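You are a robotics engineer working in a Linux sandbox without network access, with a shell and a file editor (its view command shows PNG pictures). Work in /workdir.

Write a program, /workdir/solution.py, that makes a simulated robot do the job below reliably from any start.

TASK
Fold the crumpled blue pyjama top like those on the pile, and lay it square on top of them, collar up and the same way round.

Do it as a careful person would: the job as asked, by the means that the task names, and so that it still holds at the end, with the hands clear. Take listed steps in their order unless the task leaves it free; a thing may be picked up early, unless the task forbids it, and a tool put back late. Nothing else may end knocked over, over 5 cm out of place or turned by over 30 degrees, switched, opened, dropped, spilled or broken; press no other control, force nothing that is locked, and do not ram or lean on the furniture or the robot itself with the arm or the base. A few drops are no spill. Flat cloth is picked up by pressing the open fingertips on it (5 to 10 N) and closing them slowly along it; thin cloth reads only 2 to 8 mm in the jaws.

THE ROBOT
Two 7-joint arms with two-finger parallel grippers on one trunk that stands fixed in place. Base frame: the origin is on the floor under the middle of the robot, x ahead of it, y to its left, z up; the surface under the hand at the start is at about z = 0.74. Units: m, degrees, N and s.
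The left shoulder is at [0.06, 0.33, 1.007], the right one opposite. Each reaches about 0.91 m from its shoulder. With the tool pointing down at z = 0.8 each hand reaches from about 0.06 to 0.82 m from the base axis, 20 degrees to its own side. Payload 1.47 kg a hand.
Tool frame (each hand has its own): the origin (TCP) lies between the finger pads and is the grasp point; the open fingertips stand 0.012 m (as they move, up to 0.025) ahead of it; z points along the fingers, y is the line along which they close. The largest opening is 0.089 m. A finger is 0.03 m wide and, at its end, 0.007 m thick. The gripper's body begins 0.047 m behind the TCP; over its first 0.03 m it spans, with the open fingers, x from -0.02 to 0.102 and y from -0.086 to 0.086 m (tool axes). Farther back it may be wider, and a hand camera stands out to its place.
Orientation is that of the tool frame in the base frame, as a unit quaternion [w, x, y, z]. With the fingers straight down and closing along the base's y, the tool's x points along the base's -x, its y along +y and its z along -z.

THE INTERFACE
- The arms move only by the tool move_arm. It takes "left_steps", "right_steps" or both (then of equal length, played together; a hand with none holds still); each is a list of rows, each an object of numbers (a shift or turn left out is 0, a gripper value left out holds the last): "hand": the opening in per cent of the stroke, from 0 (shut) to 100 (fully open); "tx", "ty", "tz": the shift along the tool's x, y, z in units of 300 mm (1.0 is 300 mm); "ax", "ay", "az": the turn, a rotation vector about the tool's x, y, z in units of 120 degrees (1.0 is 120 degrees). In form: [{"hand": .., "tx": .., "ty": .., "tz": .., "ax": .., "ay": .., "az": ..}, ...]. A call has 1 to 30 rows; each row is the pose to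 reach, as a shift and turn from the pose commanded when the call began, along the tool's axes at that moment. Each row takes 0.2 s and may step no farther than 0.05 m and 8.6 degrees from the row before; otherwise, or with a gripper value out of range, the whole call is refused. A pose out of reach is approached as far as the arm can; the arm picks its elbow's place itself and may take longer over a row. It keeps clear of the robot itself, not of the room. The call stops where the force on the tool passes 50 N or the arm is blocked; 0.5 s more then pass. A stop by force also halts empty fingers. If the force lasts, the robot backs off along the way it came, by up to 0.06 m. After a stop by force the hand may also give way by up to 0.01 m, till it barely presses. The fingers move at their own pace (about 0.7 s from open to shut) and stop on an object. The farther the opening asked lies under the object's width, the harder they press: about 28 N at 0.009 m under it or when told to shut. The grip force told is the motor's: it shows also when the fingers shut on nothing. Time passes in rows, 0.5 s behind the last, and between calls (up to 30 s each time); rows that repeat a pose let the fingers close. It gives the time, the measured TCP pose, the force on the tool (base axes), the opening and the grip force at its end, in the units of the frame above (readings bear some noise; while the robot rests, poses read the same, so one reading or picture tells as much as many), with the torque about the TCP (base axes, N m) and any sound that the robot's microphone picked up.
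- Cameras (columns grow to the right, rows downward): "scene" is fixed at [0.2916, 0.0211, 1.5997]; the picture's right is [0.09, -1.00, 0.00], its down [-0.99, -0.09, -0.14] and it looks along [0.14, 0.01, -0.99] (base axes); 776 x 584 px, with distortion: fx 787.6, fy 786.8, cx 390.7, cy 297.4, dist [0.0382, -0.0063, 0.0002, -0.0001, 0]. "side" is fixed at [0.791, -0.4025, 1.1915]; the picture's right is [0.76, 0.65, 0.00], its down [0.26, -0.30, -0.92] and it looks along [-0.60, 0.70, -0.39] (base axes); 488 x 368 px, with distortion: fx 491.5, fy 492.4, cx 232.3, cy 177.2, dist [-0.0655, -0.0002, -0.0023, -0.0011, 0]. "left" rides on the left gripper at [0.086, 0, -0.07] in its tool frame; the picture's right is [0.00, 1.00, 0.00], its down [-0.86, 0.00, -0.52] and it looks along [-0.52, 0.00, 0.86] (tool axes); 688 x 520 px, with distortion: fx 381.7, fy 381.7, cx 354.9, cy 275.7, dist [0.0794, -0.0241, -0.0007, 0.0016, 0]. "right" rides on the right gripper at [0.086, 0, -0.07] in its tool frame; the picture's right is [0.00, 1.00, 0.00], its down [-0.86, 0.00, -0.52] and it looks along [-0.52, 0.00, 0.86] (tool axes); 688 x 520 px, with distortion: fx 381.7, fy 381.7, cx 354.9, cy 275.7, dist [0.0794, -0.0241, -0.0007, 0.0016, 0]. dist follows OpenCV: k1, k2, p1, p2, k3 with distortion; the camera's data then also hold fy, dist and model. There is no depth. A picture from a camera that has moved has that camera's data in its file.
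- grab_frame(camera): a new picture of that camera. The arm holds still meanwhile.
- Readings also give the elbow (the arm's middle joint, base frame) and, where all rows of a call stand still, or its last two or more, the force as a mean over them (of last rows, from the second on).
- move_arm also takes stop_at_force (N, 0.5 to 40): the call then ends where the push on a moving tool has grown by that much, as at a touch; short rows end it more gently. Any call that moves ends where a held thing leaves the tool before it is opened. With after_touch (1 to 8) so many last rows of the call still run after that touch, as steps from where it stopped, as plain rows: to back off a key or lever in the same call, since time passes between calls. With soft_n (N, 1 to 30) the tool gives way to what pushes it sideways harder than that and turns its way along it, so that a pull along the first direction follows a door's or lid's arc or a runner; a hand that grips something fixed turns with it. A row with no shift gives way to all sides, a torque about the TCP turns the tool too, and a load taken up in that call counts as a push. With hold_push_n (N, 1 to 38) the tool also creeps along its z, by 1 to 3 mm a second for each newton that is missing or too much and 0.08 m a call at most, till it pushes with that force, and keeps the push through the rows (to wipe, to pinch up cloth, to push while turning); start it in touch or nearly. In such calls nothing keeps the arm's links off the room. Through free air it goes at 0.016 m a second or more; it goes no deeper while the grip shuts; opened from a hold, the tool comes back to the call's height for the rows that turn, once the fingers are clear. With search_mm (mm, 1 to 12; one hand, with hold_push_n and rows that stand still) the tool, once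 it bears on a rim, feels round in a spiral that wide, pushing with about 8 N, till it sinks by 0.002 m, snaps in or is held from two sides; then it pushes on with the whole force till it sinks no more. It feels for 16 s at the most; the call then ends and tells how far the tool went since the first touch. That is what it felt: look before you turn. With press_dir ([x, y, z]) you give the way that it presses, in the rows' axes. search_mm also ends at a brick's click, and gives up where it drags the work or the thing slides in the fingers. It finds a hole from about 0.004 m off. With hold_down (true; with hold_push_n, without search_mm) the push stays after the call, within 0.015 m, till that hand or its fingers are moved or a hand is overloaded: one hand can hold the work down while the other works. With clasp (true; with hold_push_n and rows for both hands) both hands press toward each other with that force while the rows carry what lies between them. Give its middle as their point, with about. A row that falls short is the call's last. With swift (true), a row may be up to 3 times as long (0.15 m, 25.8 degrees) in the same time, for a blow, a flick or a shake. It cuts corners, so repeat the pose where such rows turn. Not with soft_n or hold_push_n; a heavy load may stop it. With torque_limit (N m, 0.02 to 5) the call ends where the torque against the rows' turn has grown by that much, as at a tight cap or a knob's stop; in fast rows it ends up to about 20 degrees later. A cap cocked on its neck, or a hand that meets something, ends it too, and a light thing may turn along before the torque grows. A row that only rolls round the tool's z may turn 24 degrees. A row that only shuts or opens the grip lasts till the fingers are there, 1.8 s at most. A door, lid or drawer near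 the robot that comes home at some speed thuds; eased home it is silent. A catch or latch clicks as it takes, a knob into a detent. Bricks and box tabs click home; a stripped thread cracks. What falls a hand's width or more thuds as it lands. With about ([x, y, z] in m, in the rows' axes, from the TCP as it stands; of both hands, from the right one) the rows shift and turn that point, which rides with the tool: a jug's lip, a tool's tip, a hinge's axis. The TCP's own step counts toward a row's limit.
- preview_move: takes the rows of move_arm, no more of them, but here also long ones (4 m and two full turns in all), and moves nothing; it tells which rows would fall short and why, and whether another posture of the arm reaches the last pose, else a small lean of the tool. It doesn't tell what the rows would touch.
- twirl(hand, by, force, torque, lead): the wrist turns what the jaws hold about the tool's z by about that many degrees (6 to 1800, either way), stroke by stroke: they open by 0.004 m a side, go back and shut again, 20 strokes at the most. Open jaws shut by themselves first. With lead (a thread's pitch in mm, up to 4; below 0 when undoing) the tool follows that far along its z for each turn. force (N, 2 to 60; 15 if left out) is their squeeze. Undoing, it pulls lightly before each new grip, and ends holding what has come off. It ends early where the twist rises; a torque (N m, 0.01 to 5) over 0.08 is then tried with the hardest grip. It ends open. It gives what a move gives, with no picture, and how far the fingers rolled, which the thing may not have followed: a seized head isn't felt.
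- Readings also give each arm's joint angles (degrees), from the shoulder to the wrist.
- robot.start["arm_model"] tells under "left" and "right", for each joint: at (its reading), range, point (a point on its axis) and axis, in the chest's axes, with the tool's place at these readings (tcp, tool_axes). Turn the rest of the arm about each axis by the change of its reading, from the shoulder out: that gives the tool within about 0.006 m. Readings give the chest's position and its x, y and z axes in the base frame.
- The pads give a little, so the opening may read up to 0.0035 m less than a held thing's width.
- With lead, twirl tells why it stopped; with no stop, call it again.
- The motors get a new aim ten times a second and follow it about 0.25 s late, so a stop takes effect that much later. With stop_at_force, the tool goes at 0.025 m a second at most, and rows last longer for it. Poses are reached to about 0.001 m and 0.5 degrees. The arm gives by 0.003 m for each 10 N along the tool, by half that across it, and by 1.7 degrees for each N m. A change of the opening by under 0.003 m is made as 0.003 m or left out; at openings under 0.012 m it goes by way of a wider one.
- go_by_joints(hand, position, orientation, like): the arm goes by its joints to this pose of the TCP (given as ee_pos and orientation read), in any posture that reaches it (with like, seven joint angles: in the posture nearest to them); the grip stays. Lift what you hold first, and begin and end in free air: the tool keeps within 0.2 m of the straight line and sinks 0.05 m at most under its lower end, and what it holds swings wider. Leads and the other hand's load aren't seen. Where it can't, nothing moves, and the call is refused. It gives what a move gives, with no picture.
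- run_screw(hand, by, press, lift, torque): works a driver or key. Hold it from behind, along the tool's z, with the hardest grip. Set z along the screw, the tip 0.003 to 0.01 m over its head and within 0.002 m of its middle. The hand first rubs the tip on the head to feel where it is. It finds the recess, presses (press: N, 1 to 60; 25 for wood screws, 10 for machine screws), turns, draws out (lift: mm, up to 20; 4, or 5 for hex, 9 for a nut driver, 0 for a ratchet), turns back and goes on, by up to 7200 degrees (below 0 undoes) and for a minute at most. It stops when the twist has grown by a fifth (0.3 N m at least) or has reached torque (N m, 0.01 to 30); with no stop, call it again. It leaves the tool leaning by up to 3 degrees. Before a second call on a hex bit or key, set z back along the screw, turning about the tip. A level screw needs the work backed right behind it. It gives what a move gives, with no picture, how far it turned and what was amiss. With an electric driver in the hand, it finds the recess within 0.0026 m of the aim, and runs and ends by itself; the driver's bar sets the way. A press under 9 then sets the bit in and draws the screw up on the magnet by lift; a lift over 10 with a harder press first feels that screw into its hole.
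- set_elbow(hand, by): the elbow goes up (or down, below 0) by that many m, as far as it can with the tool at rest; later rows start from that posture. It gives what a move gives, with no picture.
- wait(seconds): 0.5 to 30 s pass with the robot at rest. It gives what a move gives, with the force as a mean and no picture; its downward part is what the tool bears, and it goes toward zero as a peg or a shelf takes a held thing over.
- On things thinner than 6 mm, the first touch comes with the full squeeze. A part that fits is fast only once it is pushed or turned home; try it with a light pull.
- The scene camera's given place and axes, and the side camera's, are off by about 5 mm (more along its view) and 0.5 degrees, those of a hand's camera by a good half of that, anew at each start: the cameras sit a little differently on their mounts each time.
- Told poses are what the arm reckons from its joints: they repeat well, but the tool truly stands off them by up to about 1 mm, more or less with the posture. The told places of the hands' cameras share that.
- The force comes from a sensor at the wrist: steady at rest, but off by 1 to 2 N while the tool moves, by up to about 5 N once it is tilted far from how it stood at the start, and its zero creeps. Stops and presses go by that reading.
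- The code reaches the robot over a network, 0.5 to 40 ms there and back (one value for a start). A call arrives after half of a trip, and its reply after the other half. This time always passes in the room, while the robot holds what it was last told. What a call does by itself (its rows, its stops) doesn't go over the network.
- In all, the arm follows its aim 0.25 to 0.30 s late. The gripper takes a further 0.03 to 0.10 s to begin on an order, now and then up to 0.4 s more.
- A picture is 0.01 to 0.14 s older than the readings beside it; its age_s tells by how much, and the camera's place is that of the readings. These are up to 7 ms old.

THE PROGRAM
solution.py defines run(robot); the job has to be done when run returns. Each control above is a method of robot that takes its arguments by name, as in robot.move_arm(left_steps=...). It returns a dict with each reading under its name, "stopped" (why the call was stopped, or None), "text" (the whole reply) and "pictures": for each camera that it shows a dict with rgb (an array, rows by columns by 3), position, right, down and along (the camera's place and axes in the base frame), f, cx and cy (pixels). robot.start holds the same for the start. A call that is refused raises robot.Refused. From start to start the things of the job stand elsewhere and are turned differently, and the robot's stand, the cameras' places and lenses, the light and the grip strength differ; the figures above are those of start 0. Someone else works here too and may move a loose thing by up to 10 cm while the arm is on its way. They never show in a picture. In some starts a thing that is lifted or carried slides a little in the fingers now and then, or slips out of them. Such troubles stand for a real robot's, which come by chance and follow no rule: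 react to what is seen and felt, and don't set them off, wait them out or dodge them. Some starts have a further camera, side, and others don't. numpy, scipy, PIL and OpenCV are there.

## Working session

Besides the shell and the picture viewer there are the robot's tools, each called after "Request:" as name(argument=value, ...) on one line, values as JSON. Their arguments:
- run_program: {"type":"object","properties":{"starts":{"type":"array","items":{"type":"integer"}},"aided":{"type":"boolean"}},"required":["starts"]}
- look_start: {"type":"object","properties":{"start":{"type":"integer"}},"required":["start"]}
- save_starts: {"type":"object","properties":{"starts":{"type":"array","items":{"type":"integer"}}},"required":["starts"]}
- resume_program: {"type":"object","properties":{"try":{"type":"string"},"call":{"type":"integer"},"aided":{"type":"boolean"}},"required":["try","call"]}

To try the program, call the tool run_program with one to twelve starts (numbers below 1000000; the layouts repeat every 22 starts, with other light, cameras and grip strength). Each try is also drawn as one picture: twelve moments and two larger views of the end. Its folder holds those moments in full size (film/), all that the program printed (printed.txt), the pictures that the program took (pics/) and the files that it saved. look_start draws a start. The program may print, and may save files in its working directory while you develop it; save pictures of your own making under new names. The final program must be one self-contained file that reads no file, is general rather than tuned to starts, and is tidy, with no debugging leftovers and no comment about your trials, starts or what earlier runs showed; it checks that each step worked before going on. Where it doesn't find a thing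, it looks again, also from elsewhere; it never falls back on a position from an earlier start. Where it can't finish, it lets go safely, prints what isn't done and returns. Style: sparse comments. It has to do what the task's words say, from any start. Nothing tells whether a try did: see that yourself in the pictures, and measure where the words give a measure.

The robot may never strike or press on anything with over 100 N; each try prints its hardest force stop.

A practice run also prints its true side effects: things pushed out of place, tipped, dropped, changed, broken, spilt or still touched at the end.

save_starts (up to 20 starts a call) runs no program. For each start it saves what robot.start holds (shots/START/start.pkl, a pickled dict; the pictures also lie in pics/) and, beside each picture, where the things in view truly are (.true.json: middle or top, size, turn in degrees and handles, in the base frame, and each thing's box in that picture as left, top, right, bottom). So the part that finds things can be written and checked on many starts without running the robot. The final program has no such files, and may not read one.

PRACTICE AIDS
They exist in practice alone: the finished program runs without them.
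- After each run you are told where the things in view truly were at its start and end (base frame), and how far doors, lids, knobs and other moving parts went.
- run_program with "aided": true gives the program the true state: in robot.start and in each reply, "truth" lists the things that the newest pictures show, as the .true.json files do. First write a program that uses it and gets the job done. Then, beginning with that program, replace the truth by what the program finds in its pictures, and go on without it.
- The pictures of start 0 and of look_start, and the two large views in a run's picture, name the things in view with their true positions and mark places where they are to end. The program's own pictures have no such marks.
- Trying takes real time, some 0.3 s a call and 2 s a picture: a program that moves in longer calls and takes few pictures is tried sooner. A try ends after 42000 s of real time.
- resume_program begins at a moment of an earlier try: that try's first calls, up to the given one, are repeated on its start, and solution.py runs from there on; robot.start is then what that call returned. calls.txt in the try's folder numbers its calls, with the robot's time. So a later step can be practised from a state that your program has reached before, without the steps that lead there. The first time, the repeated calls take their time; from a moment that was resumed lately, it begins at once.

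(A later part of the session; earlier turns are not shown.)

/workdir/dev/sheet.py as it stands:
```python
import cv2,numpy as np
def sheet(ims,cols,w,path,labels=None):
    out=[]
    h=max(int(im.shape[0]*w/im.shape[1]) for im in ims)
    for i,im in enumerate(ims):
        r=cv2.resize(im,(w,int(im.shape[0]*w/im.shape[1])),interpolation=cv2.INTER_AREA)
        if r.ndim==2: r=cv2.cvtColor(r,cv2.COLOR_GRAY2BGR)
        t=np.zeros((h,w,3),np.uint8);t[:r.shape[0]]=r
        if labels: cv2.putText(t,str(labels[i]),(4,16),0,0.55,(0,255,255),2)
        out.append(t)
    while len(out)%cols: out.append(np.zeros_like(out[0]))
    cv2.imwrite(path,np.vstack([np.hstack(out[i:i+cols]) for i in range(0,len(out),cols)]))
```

View /workdir/view/a.png

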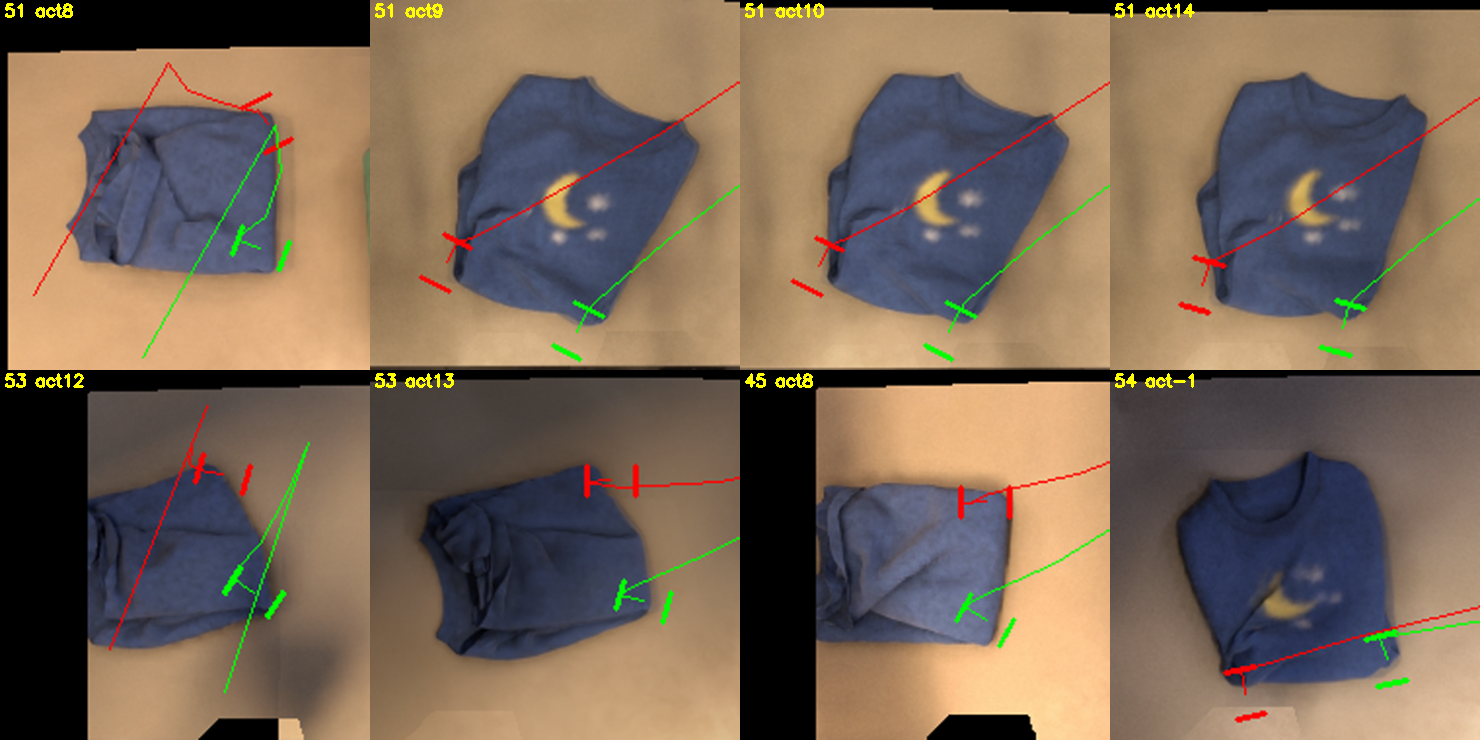

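```bash
cd /workdir; python - <<'E'
import sys,glob,cv2; sys.path.insert(0,'dev')
from sheet import sheet
fs=[f for r in (54,) for f in sorted(glob.glob(f'runs/017_start{r}/m0[1-4]_*.png'))]+sorted(glob.glob('runs/017_start55/m*_blue.png'))[11:15]
sheet([cv2.imread(f) for f in fs],4,380,'view/a.png',[f[9:] for f in fs])
E
grep -n "SURVEY" runs/017_start5[45]/log.txt | cut -c1-120; grep -n -B6 "STOP stopped in row 15\|STOP stopped in row 6" runs/017_start54/log.txt | cut -c1-270; grep "FOUND blue" runs/017_start55/log.txt | sed -n 11,15p
```

```text
runs/017_start54/log.txt:22:SURVEY edge 0.199 height 0.7397 pile 0.7805 {'name': 'folded green pyjama top', 'centre': [0
runs/017_start55/log.txt:21:SURVEY edge 0.401 height 0.7397 pile 0.7803 {'name': 'folded green pyjama top', 'centre': [0
142-   #132 233.5s r2914 move3 L [0.303, 0.069, 0.769] F[-0.6, -0.3, 4.1] g33.6 q[44, 3, 2, 152, 0, 24, 17] R [0.598, 0.072, 0.768] F[0.2, -0.4, 1.3] g33.6 q[39, 53, -4, 70, 4, 56, 20] 
143-   #133 234.3s r2930 move1 L [0.303, 0.069, 0.769] F[-0.5, 0.2, 6.3] g33.6 q[44, 3, 2, 152, 0, 24, 17] R [0.598, 0.072, 0.768] F[-0.9, -1.1, 4.4] g33.6 q[39, 53, -4, 70, 4, 56, 20] 
144-   #134 235.0s r2945 move1 L [0.303, 0.069, 0.769] F[-0.5, 0.0, 5.9] g33.6 q[44, 3, 2, 152, 0, 24, 17] R [0.598, 0.072, 0.768] F[-0.9, -1.0, 5.6] g34.1 q[39, 53, -4, 70, 4, 56, 20] 
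145-   #135 237.1s r3006 move5 L [0.311, 0.083, 0.769] F[-0.3, 0.3, 4.9] g6.5 q[42, 2, 1, 153, 0, 23, 14] R [0.594, 0.088, 0.768] F[0.3, -1.6, 4.4] g3.1 q[40, 55, -4, 66, 4, 58, 22] 
146-   #136 241.5s r3132 move19 L [0.291, 0.434, 1.202] F[0.0, -0.3, -0.1] g4.3 q[65, -57, -31, 103, -31, 125, -101] R [0.258, 0.168, 1.191] F[0.1, 0.0, -0.6] g2.9 q[76, 18, -11, 57, 4, 102, 151] 
147-PICS hang 138
148:   #139 245.4s r3262 move15 L [0.751, 0.377, 0.79] F[-5.7, -0.1, 4.1] g4.3 q[150, -76, -111, 51, -66, 84, -111] R [0.704, 0.109, 0.783] F[-0.1, 0.4, 0.2] g2.9 q[47, 67, -19, 52, 3, 42, 125] STOP stopped in row 15 (left hand): the force on the tool passed its limit a
--
209-   #194 343.7s r4284 move14 L [0.364, 0.403, 1.117] F[-0.2, -0.5, 0.2] g3.1 q[-15, -30, 1, 120, 0, 90, -8] R [0.309, 0.098, 1.112] F[-0.4, 0.1, -0.3] g5.3 q[70, 11, -10, 77, 0, 97, 113] 
210-   #195 345.2s r4316 move1 L [0.367, 0.416, 1.117] F[-0.3, -1.0, 0.1] g3.1 q[-15, -29, 0, 119, 0, 89, -10] R [0.306, 0.084, 1.111] F[-0.5, 0.4, -0.3] g5.3 q[70, 8, -10, 82, -1, 96, 113] 
211-   #196 346.0s r4334 move1 L [0.369, 0.43, 1.118] F[-0.8, -3.1, 0.0] g3.1 q[-15, -28, -1, 118, -1, 89, -12] R [0.304, 0.071, 1.11] F[0.6, 3.0, -0.3] g5.3 q[69, 5, -10, 85, -1, 95, 113] 
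212-PICS hang 198
213-   #199 349.1s r4401 move12 L [0.752, 0.354, 0.78] F[-0.7, -0.9, 1.8] g3.1 q[-3, 60, 4, 55, -5, 66, 5] R [0.68, 0.014, 0.779] F[-0.6, 0.6, 1.4] g5.3 q[39, 62, -17, 53, 7, 62, 82] 
214-PICS before release 201
215:   #202 351.7s r4465 move6 L [0.752, 0.34, 0.805] F[-2.0, -0.6, 1.8] g24.5 q[-2, 55, 4, 59, -5, 63, 5] R [0.734, -0.001, 0.875] F[-0.4, 0.0, 0.5] g24.0 q[37, 55, -18, 56, 7, 56, 79] STOP stopped in row 6 (left hand): the arm was blocked; the commanded pose is now th
FOUND blue top pics 2 z 0.754 area 0.0377 centre [0.598, 0.238] long [0.263]
FOUND blue top pics 2 z 0.792 area 0.0433 centre [0.59, -0.069] long [0.28]
FOUND blue top pics 6 z 0.746 area 0.0990 centre [0.617, -0.98] long [0.496]
FOUND blue top pics 4 z 0.746 area 0.0900 centre [0.605, -0.982] long [0.472]
FOUND blue top pics 4 z 0.746 area 0.0902 centre [0.606, -0.982] long [0.47]
```

View /workdir/view/a.png

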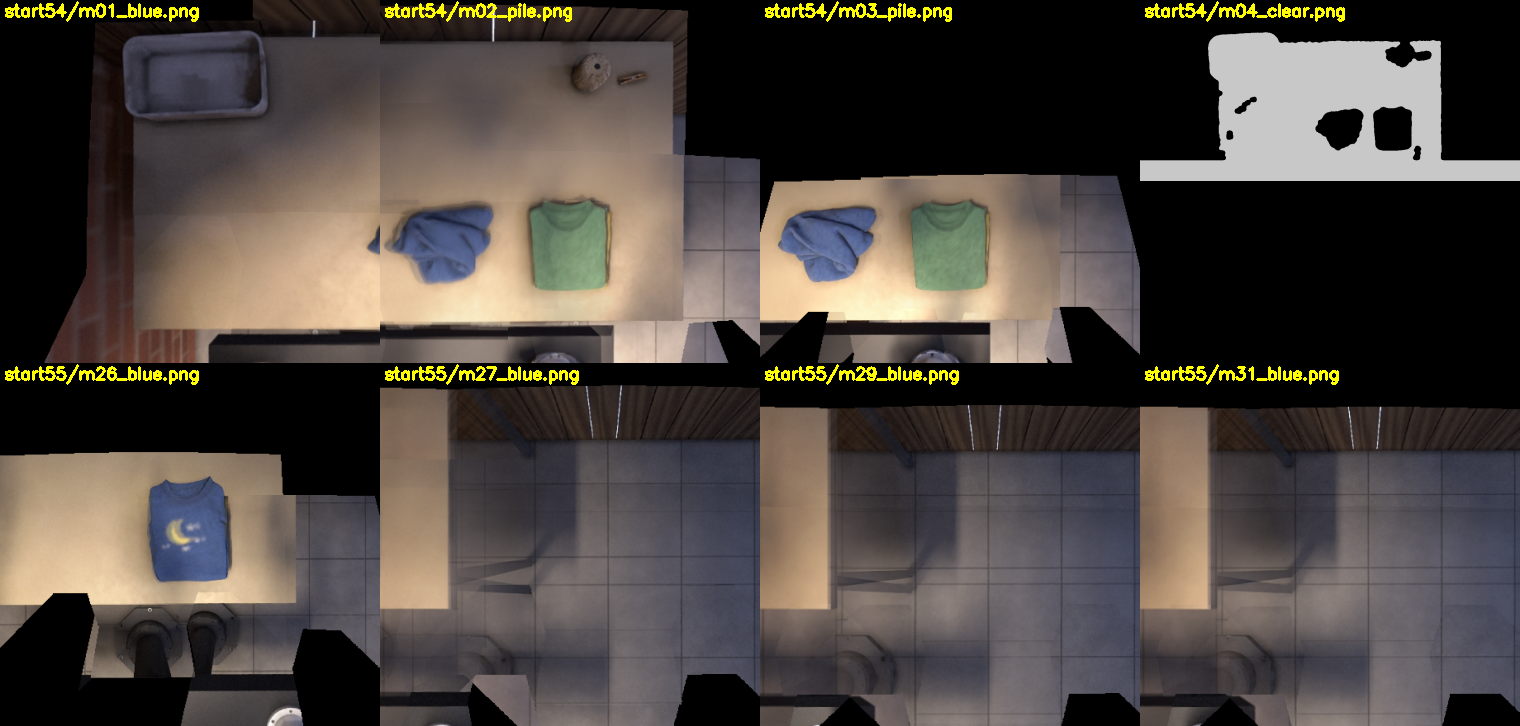

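View /workdir/runs/017_start54/film.png

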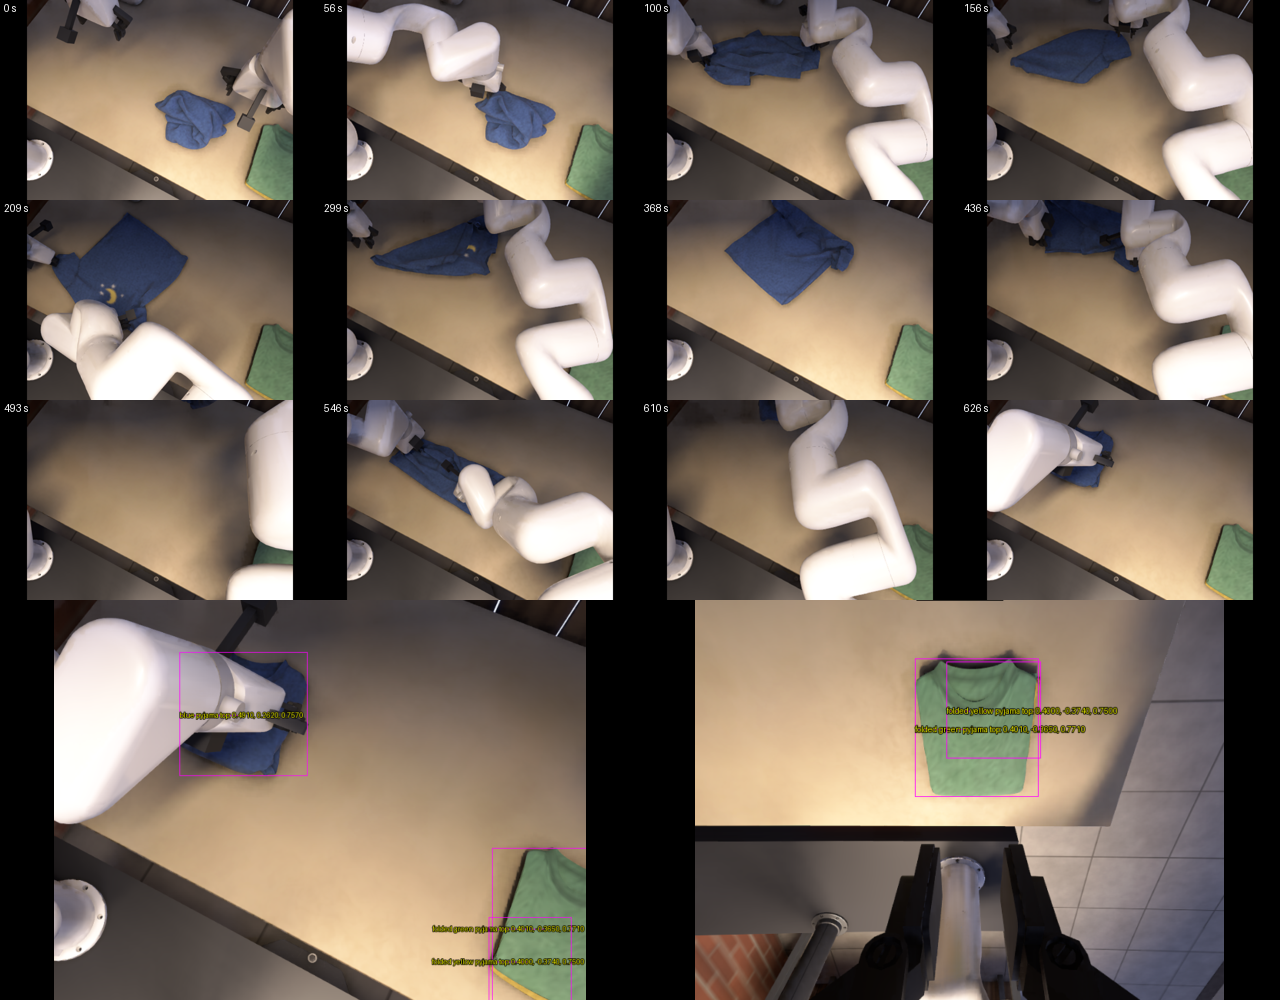

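```bash
cd /workdir; ls; wc -l src/*; cat build.sh; cat src/a_head.py src/b_arms.py
```

```text
build.sh
dev
mock
pics
runs
shots
solution.py
src
src_006
src_007
src_008
src_011
src_015
src_016
src_017
start0
view
   69 src/a_head.py
  296 src/b_arms.py
  231 src/c_sight.py
  135 src/d_shirt.py
  200 src/e_eyes.py
  375 src/f_hands.py
  244 src/g_spread.py
   96 src/h_fold.py
  176 src/i_stack.py
   37 src/j_job.py
 1859 total
#!/bin/bash
# build.sh OUT [extra dev files]
out=$1; shift
cat /workdir/src/[a-z]_*.py "$@" > $out
"""Spread a crumpled top, fold it like those on the pile and lay it on them.

A hand pose is [x, y, z, yaw, lean_x, lean_y]: the place of the shut fingertips,
the heading of the camera's side, and the way the fingers lean (degrees).
"""
import collections
import contextlib
import copy
import dataclasses
import itertools
import math

import cv2
import numpy as np
from scipy import ndimage, stats
from scipy.spatial.transform import Rotation

HANDS = ('left', 'right')
SIDE = {'left': 1, 'right': -1}
TIP = 0.025
STROKE = 0.089
TABLE_HEIGHT = 0.74


class Trouble(Exception):
    """A step failed; the job goes on from a new look."""


class GiveUp(Exception):
    """The job can't be finished."""


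def unit(v):
    v = np.asarray(v, float)
    return v / np.maximum(np.linalg.norm(v, axis=-1, keepdims=True), 1e-9)


def length(v):
    return np.linalg.norm(v, axis=-1)


def across(v):
    return np.stack([-v[..., 1], v[..., 0]], -1)


def heading(v):
    return np.degrees(np.arctan2(v[..., 1], v[..., 0]))


def way(degrees):
    return np.stack([np.cos(np.radians(degrees)), np.sin(np.radians(degrees))], -1)


def dot(a, b):
    return (a * b).sum(-1)


def turned(points, degrees):
    u = way(degrees)
    return points[..., :1] * u + points[..., 1:] * across(u)


def excess(value, scale):
    return (np.maximum(value, 0) / scale) ** 2


def wrap(degrees, period=360):
    return (degrees + period / 2) % period - period / 2


# ---------------------------------------------------------------- arms

UPPER_ARM, FOREARM, WRIST_OFFSET, HAND_LENGTH = 0.298, 0.351, 0.076, 0.272
HAND_BALLS = np.array([[0, 0, -0.025, 0.028], [0, 0.035, -0.09, 0.04], [0, -0.035, -0.09, 0.04],
                       [-0.01, 0, -0.135, 0.06], [0.095, 0, -0.11, 0.028], [0, 0, -0.2, 0.05],
                       [0, 0, -0.27, 0.058]])
ARM_RADII = np.r_[HAND_BALLS[:, 3], 0.072, 0.055, 0.055, 0.06, 0.072, 0.06, 0.08]
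YAW_RANGE = 155
ELBOW_ROOM = 0.04


def tool_axes(poses):
    poses = np.atleast_2d(poses)
    lean = Rotation.from_rotvec(np.c_[poses[:, 5], -poses[:, 4], np.zeros(len(poses))], degrees=True)
    return (lean * Rotation.from_euler('z', poses[:, 3:4], degrees=True)).as_matrix() * [1, -1, -1]


def pose_of(tip, axes, about):
    """The pose with these tool axes whose yaw is nearest to `about`."""
    lean = unit(axes[:2, 2]) * math.degrees(math.acos(min(1.0, -axes[2, 2])))
    yaw = heading((tool_axes(np.r_[tip, 0, lean])[0].T @ axes)[:2, 0] * [1, -1])
    return np.r_[tip, about + wrap(yaw - about), lean]


def lean_axis(poses):
    angle = np.radians(length(poses[:, 4:]))[:, None]
    return np.c_[unit(poses[:, 4:]) * np.sin(angle), -np.cos(angle)]


def shifted(pose, xy=(0.0, 0.0), z=0.0):
    return pose + np.r_[xy, z, 0, 0, 0]


def tip_retreat(gap):
    return 0.013 * (gap / STROKE) ** 2


def overhang(pose, gap):
    """How far the lowest corner of the fingers lies under the pose's point."""
    x, y, z = abs(tool_axes(pose)[0, 2])
    return max(0.008 * x, 0.0155 * x - 0.004 * z) + (gap / 2 + 0.007) * y - tip_retreat(gap) * z


class Arms:
    """Reach, clearance and motion of the two arms."""

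    def __init__(self, robot):
        self.robot = robot
        self.state = dict(robot.start)
        self.shoulder = {'left': np.array([0.06, 0.33, 1.007]), 'right': np.array([0.06, -0.33, 1.007])}
        self.elbow_room = dict.fromkeys(HANDS, ELBOW_ROOM)

    def bearing(self, hand, points):
        return heading(np.asarray(points)[..., :2] - self.shoulder[hand][:2])

    def pose(self, hand):
        w, x, y, z = self.state[hand + '_orientation']
        axes = Rotation.from_quat([x, y, z, w]).as_matrix()
        tip = np.array(self.state[hand + '_ee_pos']) + TIP * axes[:, 2]
        return pose_of(tip, axes, self.bearing(hand, tip) + SIDE[hand] * self.state[hand + '_joint angles'][6])

    def gap(self, hand):
        return self.state[hand + '_finger_gap']

    def force(self, hand):
        return np.array(self.state[hand + '_ft_force'])

    def limb(self, hand, poses):
        """The places of wrist and elbow, with the elbow up."""
        axis, shoulder = lean_axis(poses), self.shoulder[hand]
        flange = poses[:, :3] - HAND_LENGTH * axis
        out = unit((flange - shoulder) * [1, 1, 0])
        wrist = flange - WRIST_OFFSET * unit(out - dot(out, axis)[:, None] * axis)
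        span = np.clip(length(wrist - shoulder), 0.1, UPPER_ARM + FOREARM - 1e-3)[:, None]
        chord = unit(wrist - shoulder)
        along = (UPPER_ARM ** 2 - FOREARM ** 2 + span ** 2) / (2 * span)
        up = unit([0, 0, 1] - chord[:, 2:] * chord)
        return wrist, shoulder + along * chord + np.sqrt(np.maximum(UPPER_ARM ** 2 - along ** 2, 0)) * up

    def extension(self, hand, poses):
        """The wrist's distance from the shoulder, a margin (degrees) from being cramped, and how far the elbow is back."""
        wrist, elbow = self.limb(hand, poses)
        chord = wrist - self.shoulder[hand]
        slopes = [heading(np.c_[-v[:, 2], dot(v[:, :2], unit(chord[:, :2]))]) for v in (wrist - elbow, lean_axis(poses))]
        out, back = (dot(v[:, :2], way(self.bearing(hand, poses))) for v in (chord, self.shoulder[hand] - elbow))
        return length(chord), np.minimum(slopes[0] - slopes[1] - 18, (out - 0.15) * 200), back

    def reaches(self, hand, poses):
        poses = np.atleast_2d(poses)
        span, margin, _ = self.extension(hand, poses)
        return (span < 0.638) & (margin > 0) & (abs(poses[:, 3] - self.bearing(hand, poses)) < YAW_RANGE)

    def strain(self, hand, points, z=None):
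        """A rough cost of having the hand at the points; without a height, of pinching there."""
        radius = length(points - self.shoulder[hand][:2])
        most = 0.845 if z is None else np.interp(z, [0.74, 1.0, 1.2, 1.3], [0.86, 0.88, 0.84, 0.78])
        return (excess(radius - most + 0.16, 0.1) + excess(0.33 - radius, 0.05)
                + (z is None) * excess(radius - 0.785, 0.02) + 50 * ((radius > most) | (points[..., 0] < 0.21)))

    def pair_strain(self, left, right, z=None):
        """A rough cost of having both hands at the points, each beside the other's arm."""
        cost = self.strain('left', left, z) + self.strain('right', right, z)
        for hand, own, other in (('left', left, right), ('right', right, left)):
            arm, apart = unit(own - self.shoulder[hand][:2]), other - own
            beside = np.where(dot(apart, arm) > 0, length(apart), -SIDE[hand] * dot(apart, across(arm)))
            cost = cost + excess(np.minimum(0.25, length(apart)) - beside, 0.05)
        return cost

    def leaned(self, hand, poses):
        """The poses, leaning outward or inward as far as the arm's reach needs."""
        poses = np.array(np.atleast_2d(poses), float)
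        outward = way(self.bearing(hand, poses))
        for _ in range(70):
            span, margin, back = self.extension(hand, poses)
            lean = dot(poses[:, 4:], outward)
            far = (span > 0.63) & (lean < np.where(poses[:, 2] > 0.9, 70, 52))
            near = ((margin < 6) | (back > self.elbow_room[hand])) & (span < 0.6) & (lean > -25)
            if not (far | near).any():
                break
            poses[:, 4:] += 1.5 * outward * (far * 1.0 - near)[:, None]
        return poses

    def balls(self, hand, poses):
        poses = np.atleast_2d(poses)
        wrist, elbow = self.limb(hand, poses)
        forearm = wrist[:, None] + np.linspace(0, 1, 5)[:, None] * (elbow - wrist)[:, None]
        upper = elbow[:, None] + np.array([[0.5], [1]]) * (self.shoulder[hand] - elbow)[:, None]
        tool = poses[:, None, :3] + np.einsum('nij,kj->nki', tool_axes(poses), HAND_BALLS[:, :3])
        return np.concatenate([tool, forearm, upper], 1)

    def clearance(self, poses):
        """The least room between the arms; a hand without poses stays where it is."""
        a, b = (self.balls(h, poses[h] if h in poses else self.pose(h)) for h in HANDS)
        return (length(a[:, :, None] - b[:, None]) - ARM_RADII[:, None] - ARM_RADII).min()

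    def splayed(self, keys):
        """The key poses; those of two hands lean away from each other as far as room between the arms needs."""
        keys = {h: np.array(np.atleast_2d(poses)) for h, poses in keys.items()}
        for _ in range(16 * (len(keys) - 1)):
            keys = {h: self.leaned(h, poses) for h, poses in keys.items()}
            apart = self.balls('left', keys['left'])[:, :, None] - self.balls('right', keys['right'])[:, None]
            lacking = np.maximum(0.028 + ARM_RADII[:, None] + ARM_RADII - length(apart), 0)
            if not lacking.any():
                break
            for hand, poses in keys.items():
                poses[:, 4:] -= 1.5 * SIDE[hand] * unit((unit(apart) * lacking[..., None]).sum((1, 2))[:, :2])
        return keys

    def trace(self, keys, begin=None, step=0.045):
        """Poses, row by row, along the straight legs between the key poses."""
        keys = {h: np.vstack([begin[h] if begin else self.pose(h), k]) for h, k in keys.items()}
        count = min(len(k) for k in keys.values())
        ticks = np.linspace(0, count - 1, 16 * (count - 1) + 1)
        fine = {h: self.leaned(h, np.c_[[np.interp(ticks, range(count), c) for c in k.T]].T)
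                for h, k in keys.items()}
        effort = np.zeros(len(ticks) - 1)
        for h, poses in fine.items():
            extra = poses - np.c_[[np.interp(ticks, range(count), c) for c in keys[h].T]].T
            poses -= extra[0] * np.maximum(0, 1 - ticks)[:, None]
            change = np.diff(poses, axis=0)
            turn = np.hypot(change[:, 3], length(change[:, 4:]))
            effort = np.maximum(effort, np.maximum(length(change[:, :3]) / step, turn / 7.5))
        spent = np.r_[0, np.cumsum(effort + 1e-6)]
        marks = np.concatenate([np.linspace(a, b, max(1, math.ceil(b - a - 0.05)) + 1)[1:]
                                for a, b in zip(spent[:-1:16], spent[16::16])])
        return {h: np.c_[[np.interp(marks, spent, c) for c in poses.T]].T for h, poses in fine.items()}

    def feasible(self, rows, idle=None):
        return (all(self.reaches(h, poses).all() for h, poses in rows.items())
                and self.clearance({**(idle or {}), **rows}) > 0.012)

    def play(self, rows, gaps=None, **options):
        """Send poses row by row, with one opening or one for each row."""
        count = len(next(iter(rows.values())))
        for first in range(0, count, 30):
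            steps = {}
            for hand, poses in rows.items():
                now = self.pose(hand)
                axes = tool_axes(now)[0]
                part = np.array(poses[first:first + 30])
                aims = tool_axes(part)
                shifts = (part[:, :3] - TIP * aims[:, :, 2] - now[:3] + TIP * axes[:, 2]) @ axes
                turns = Rotation.from_matrix(axes.T @ aims).as_rotvec(degrees=True)
                values, last = np.c_[shifts / 0.3, turns / 120], np.zeros(6)
                for row in values:
                    change = row - last
                    last += change / max(1, length(change[:3]) * 0.3 / 0.049, length(change[3:]) * 120 / 8.4)
                    row[:] = last
                steps[hand + '_steps'] = [dict(zip(('tx', 'ty', 'tz', 'ax', 'ay', 'az'), row))
                                          for row in values.tolist()]
                if gaps is not None:
                    for row, gap in zip(steps[hand + '_steps'], np.broadcast_to(gaps, count)[first:]):
                        row['hand'] = min(100.0, 100 * float(gap) / STROKE)
            self.state = self.robot.move_arm(**steps, **options)
            if self.state['stopped'] and 'stop_at_force' not in options:
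                raise Trouble(self.state['stopped'])

    def move(self, keys, gaps=None, step=0.045, **options):
        self.play(self.trace(keys, step=step), gaps, **options)

    def travel(self, goals, gaps=None):
        """Move through free air: together, else in turn, if need be by way of the parking places."""
        least = min(0.006, self.clearance({}) - 0.003)
        parked = {h: [self.parked(h)] for h in HANDS}
        middle = np.mean([keys[0][:2] for keys in goals.values()], 0)
        above = {h: [shifted(keys[0], z=0.12), *keys] for h, keys in goals.items()}
        apart = {h: [shifted(keys[0], 0.07 * unit(keys[0][:2] - middle), 0.05), *keys] for h, keys in goals.items()}
        for ahead, goal in itertools.product(([], [parked], *([{h: parked[h]}] for h in HANDS)), (goals, above, apart)):
            for order in ([goal], *([{h: goal[h]} for h in hands] for hands in itertools.permutations(goal))):
                at, moves = {h: self.pose(h) for h in HANDS}, []
                for keys in ahead + order:
                    moves.append(self.trace(keys, at))
                    if self.clearance({**at, **moves[-1]}) <= least:
                        break
                    at.update({h: rows[-1] for h, rows in moves[-1].items()})
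                else:
                    for rows in moves:
                        self.play(rows, gaps)
                    return
        raise Trouble('the arms are in each other\'s way')

    def parked(self, hand):
        return np.array([0.46, SIDE[hand] * 0.35, 1.16, 0, 0, 0])

    def unwind(self, hand, pose):
        """Go to the pose with the elbow up and the wrist far from its limits."""
        pose = self.leaned(hand, pose)[0]
        axes = tool_axes(pose)[0]
        x, y, z, w = Rotation.from_matrix(axes).as_quat().tolist()
        bearing = float(self.bearing(hand, pose))
        like = [-SIDE[hand] * bearing, -10, 0, 95, 0, 65, SIDE[hand] * float(pose[3] - bearing)]
        try:
            self.state = self.robot.go_by_joints(hand=hand, position=(pose[:3] - TIP * axes[:, 2]).tolist(),
                                                 orientation=[w, x, y, z], like=like)
        except self.robot.Refused:
            self.travel({hand: [pose]})

    def wound_up(self, hand):
        """Whether the elbow has strayed far from the upright plane, or the upper arm is rolled over."""
        elbow = self.limb(hand, self.pose(hand)[None])[1][0]
        return abs(self.state[hand + '_joint angles'][2]) > 60 or length(elbow - self.state[hand + '_elbow']) > 0.15

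    def straighten(self, hand):
        """Give the shoulder's joints room to either side; the hand ends where it is."""
        pose = self.pose(hand)
        if self.wound_up(hand):
            self.unwind(hand, self.parked(hand))
            self.travel({hand: [pose]})
        if abs(self.state[hand + '_joint angles'][2]) > 22:
            self.unwind(hand, pose)

    def grip_choices(self, hand, spot, z, goal, turn=0.0):
        """Poses for a pinch at the spot with their costs, cheapest first; the hand goes on to the goal, turning."""
        bearing = self.bearing(hand, spot.point)
        yaws = heading(spot.closing) + 90 + np.arange(-450, 450, 15.0)
        yaw, pitch, roll = (g.ravel() for g in np.meshgrid(
            yaws[abs(yaws - bearing) < YAW_RANGE - 4], np.arange(-25, 41, 5.0), np.unique([0, spot.roll / 2, spot.roll])))
        jaws = across(way(yaw))
        lean = way(yaw) * pitch[:, None] + jaws * (roll * (jaws @ spot.inward))[:, None]
        poses = np.c_[np.tile([*spot.point, z], (len(yaw), 1)), yaw, lean]
        twist = abs(yaw + turn - self.bearing(hand, goal))
        cost = (spot.care * (wrap(yaw - heading(spot.closing) - 90, 180) / 30) ** 2 + ((spot.roll - roll) / 20) ** 2
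                + ((pitch - way(yaw) @ spot.lean) / 28) ** 2 + excess(abs(pitch) - 25, 6)
                + 0.3 * ((yaw - bearing) / 90) ** 2 + 0.3 * (twist / 90) ** 2 + excess(twist - YAW_RANGE + 8, 12))
        good = self.reaches(hand, poses) & self.reaches(hand, shifted(poses, z=0.05))
        order = np.argsort(cost[good])
        return poses[good][order], cost[good][order]

    def grips(self, choices, limit=6):
        """The cheapest unlike sets of pinch poses, with their costs, that keep the hands apart."""
        if not all(len(cost) for _, cost in choices.values()):
            return []
        if len(choices) == 1:
            (hand, (poses, cost)), = choices.items()
            ranked = ((c, {hand: p}) for p, c in zip(poses, cost))
        else:
            ranked = self.grip_pairs(*choices['left'], *choices['right'])
        found = []
        for cost, poses in ranked:
            if all(max(abs(poses[h][3:] - other[h][3:]).max() for h in poses) > 19 for _, other in found):
                found.append((cost, poses))
                if len(found) == limit:
                    break
        return found

    def grip_pairs(self, left, left_cost, right, right_cost):
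        a, b = self.balls('left', left[:160]), self.balls('right', right[:160])
        total = left_cost[:160, None] + right_cost[:160]
        order = np.argsort(total, axis=None)
        for batch in np.array_split(order, max(1, len(order) // 500)):
            i, j = np.unravel_index(batch, total.shape)
            room = (length(a[i][:, :, None] - b[j][:, None]) - ARM_RADII[:, None] - ARM_RADII).min((1, 2))
            for k in np.flatnonzero(room > 0.02):
                yield total[i[k], j[k]], {'left': left[i[k]], 'right': right[j[k]]}
```

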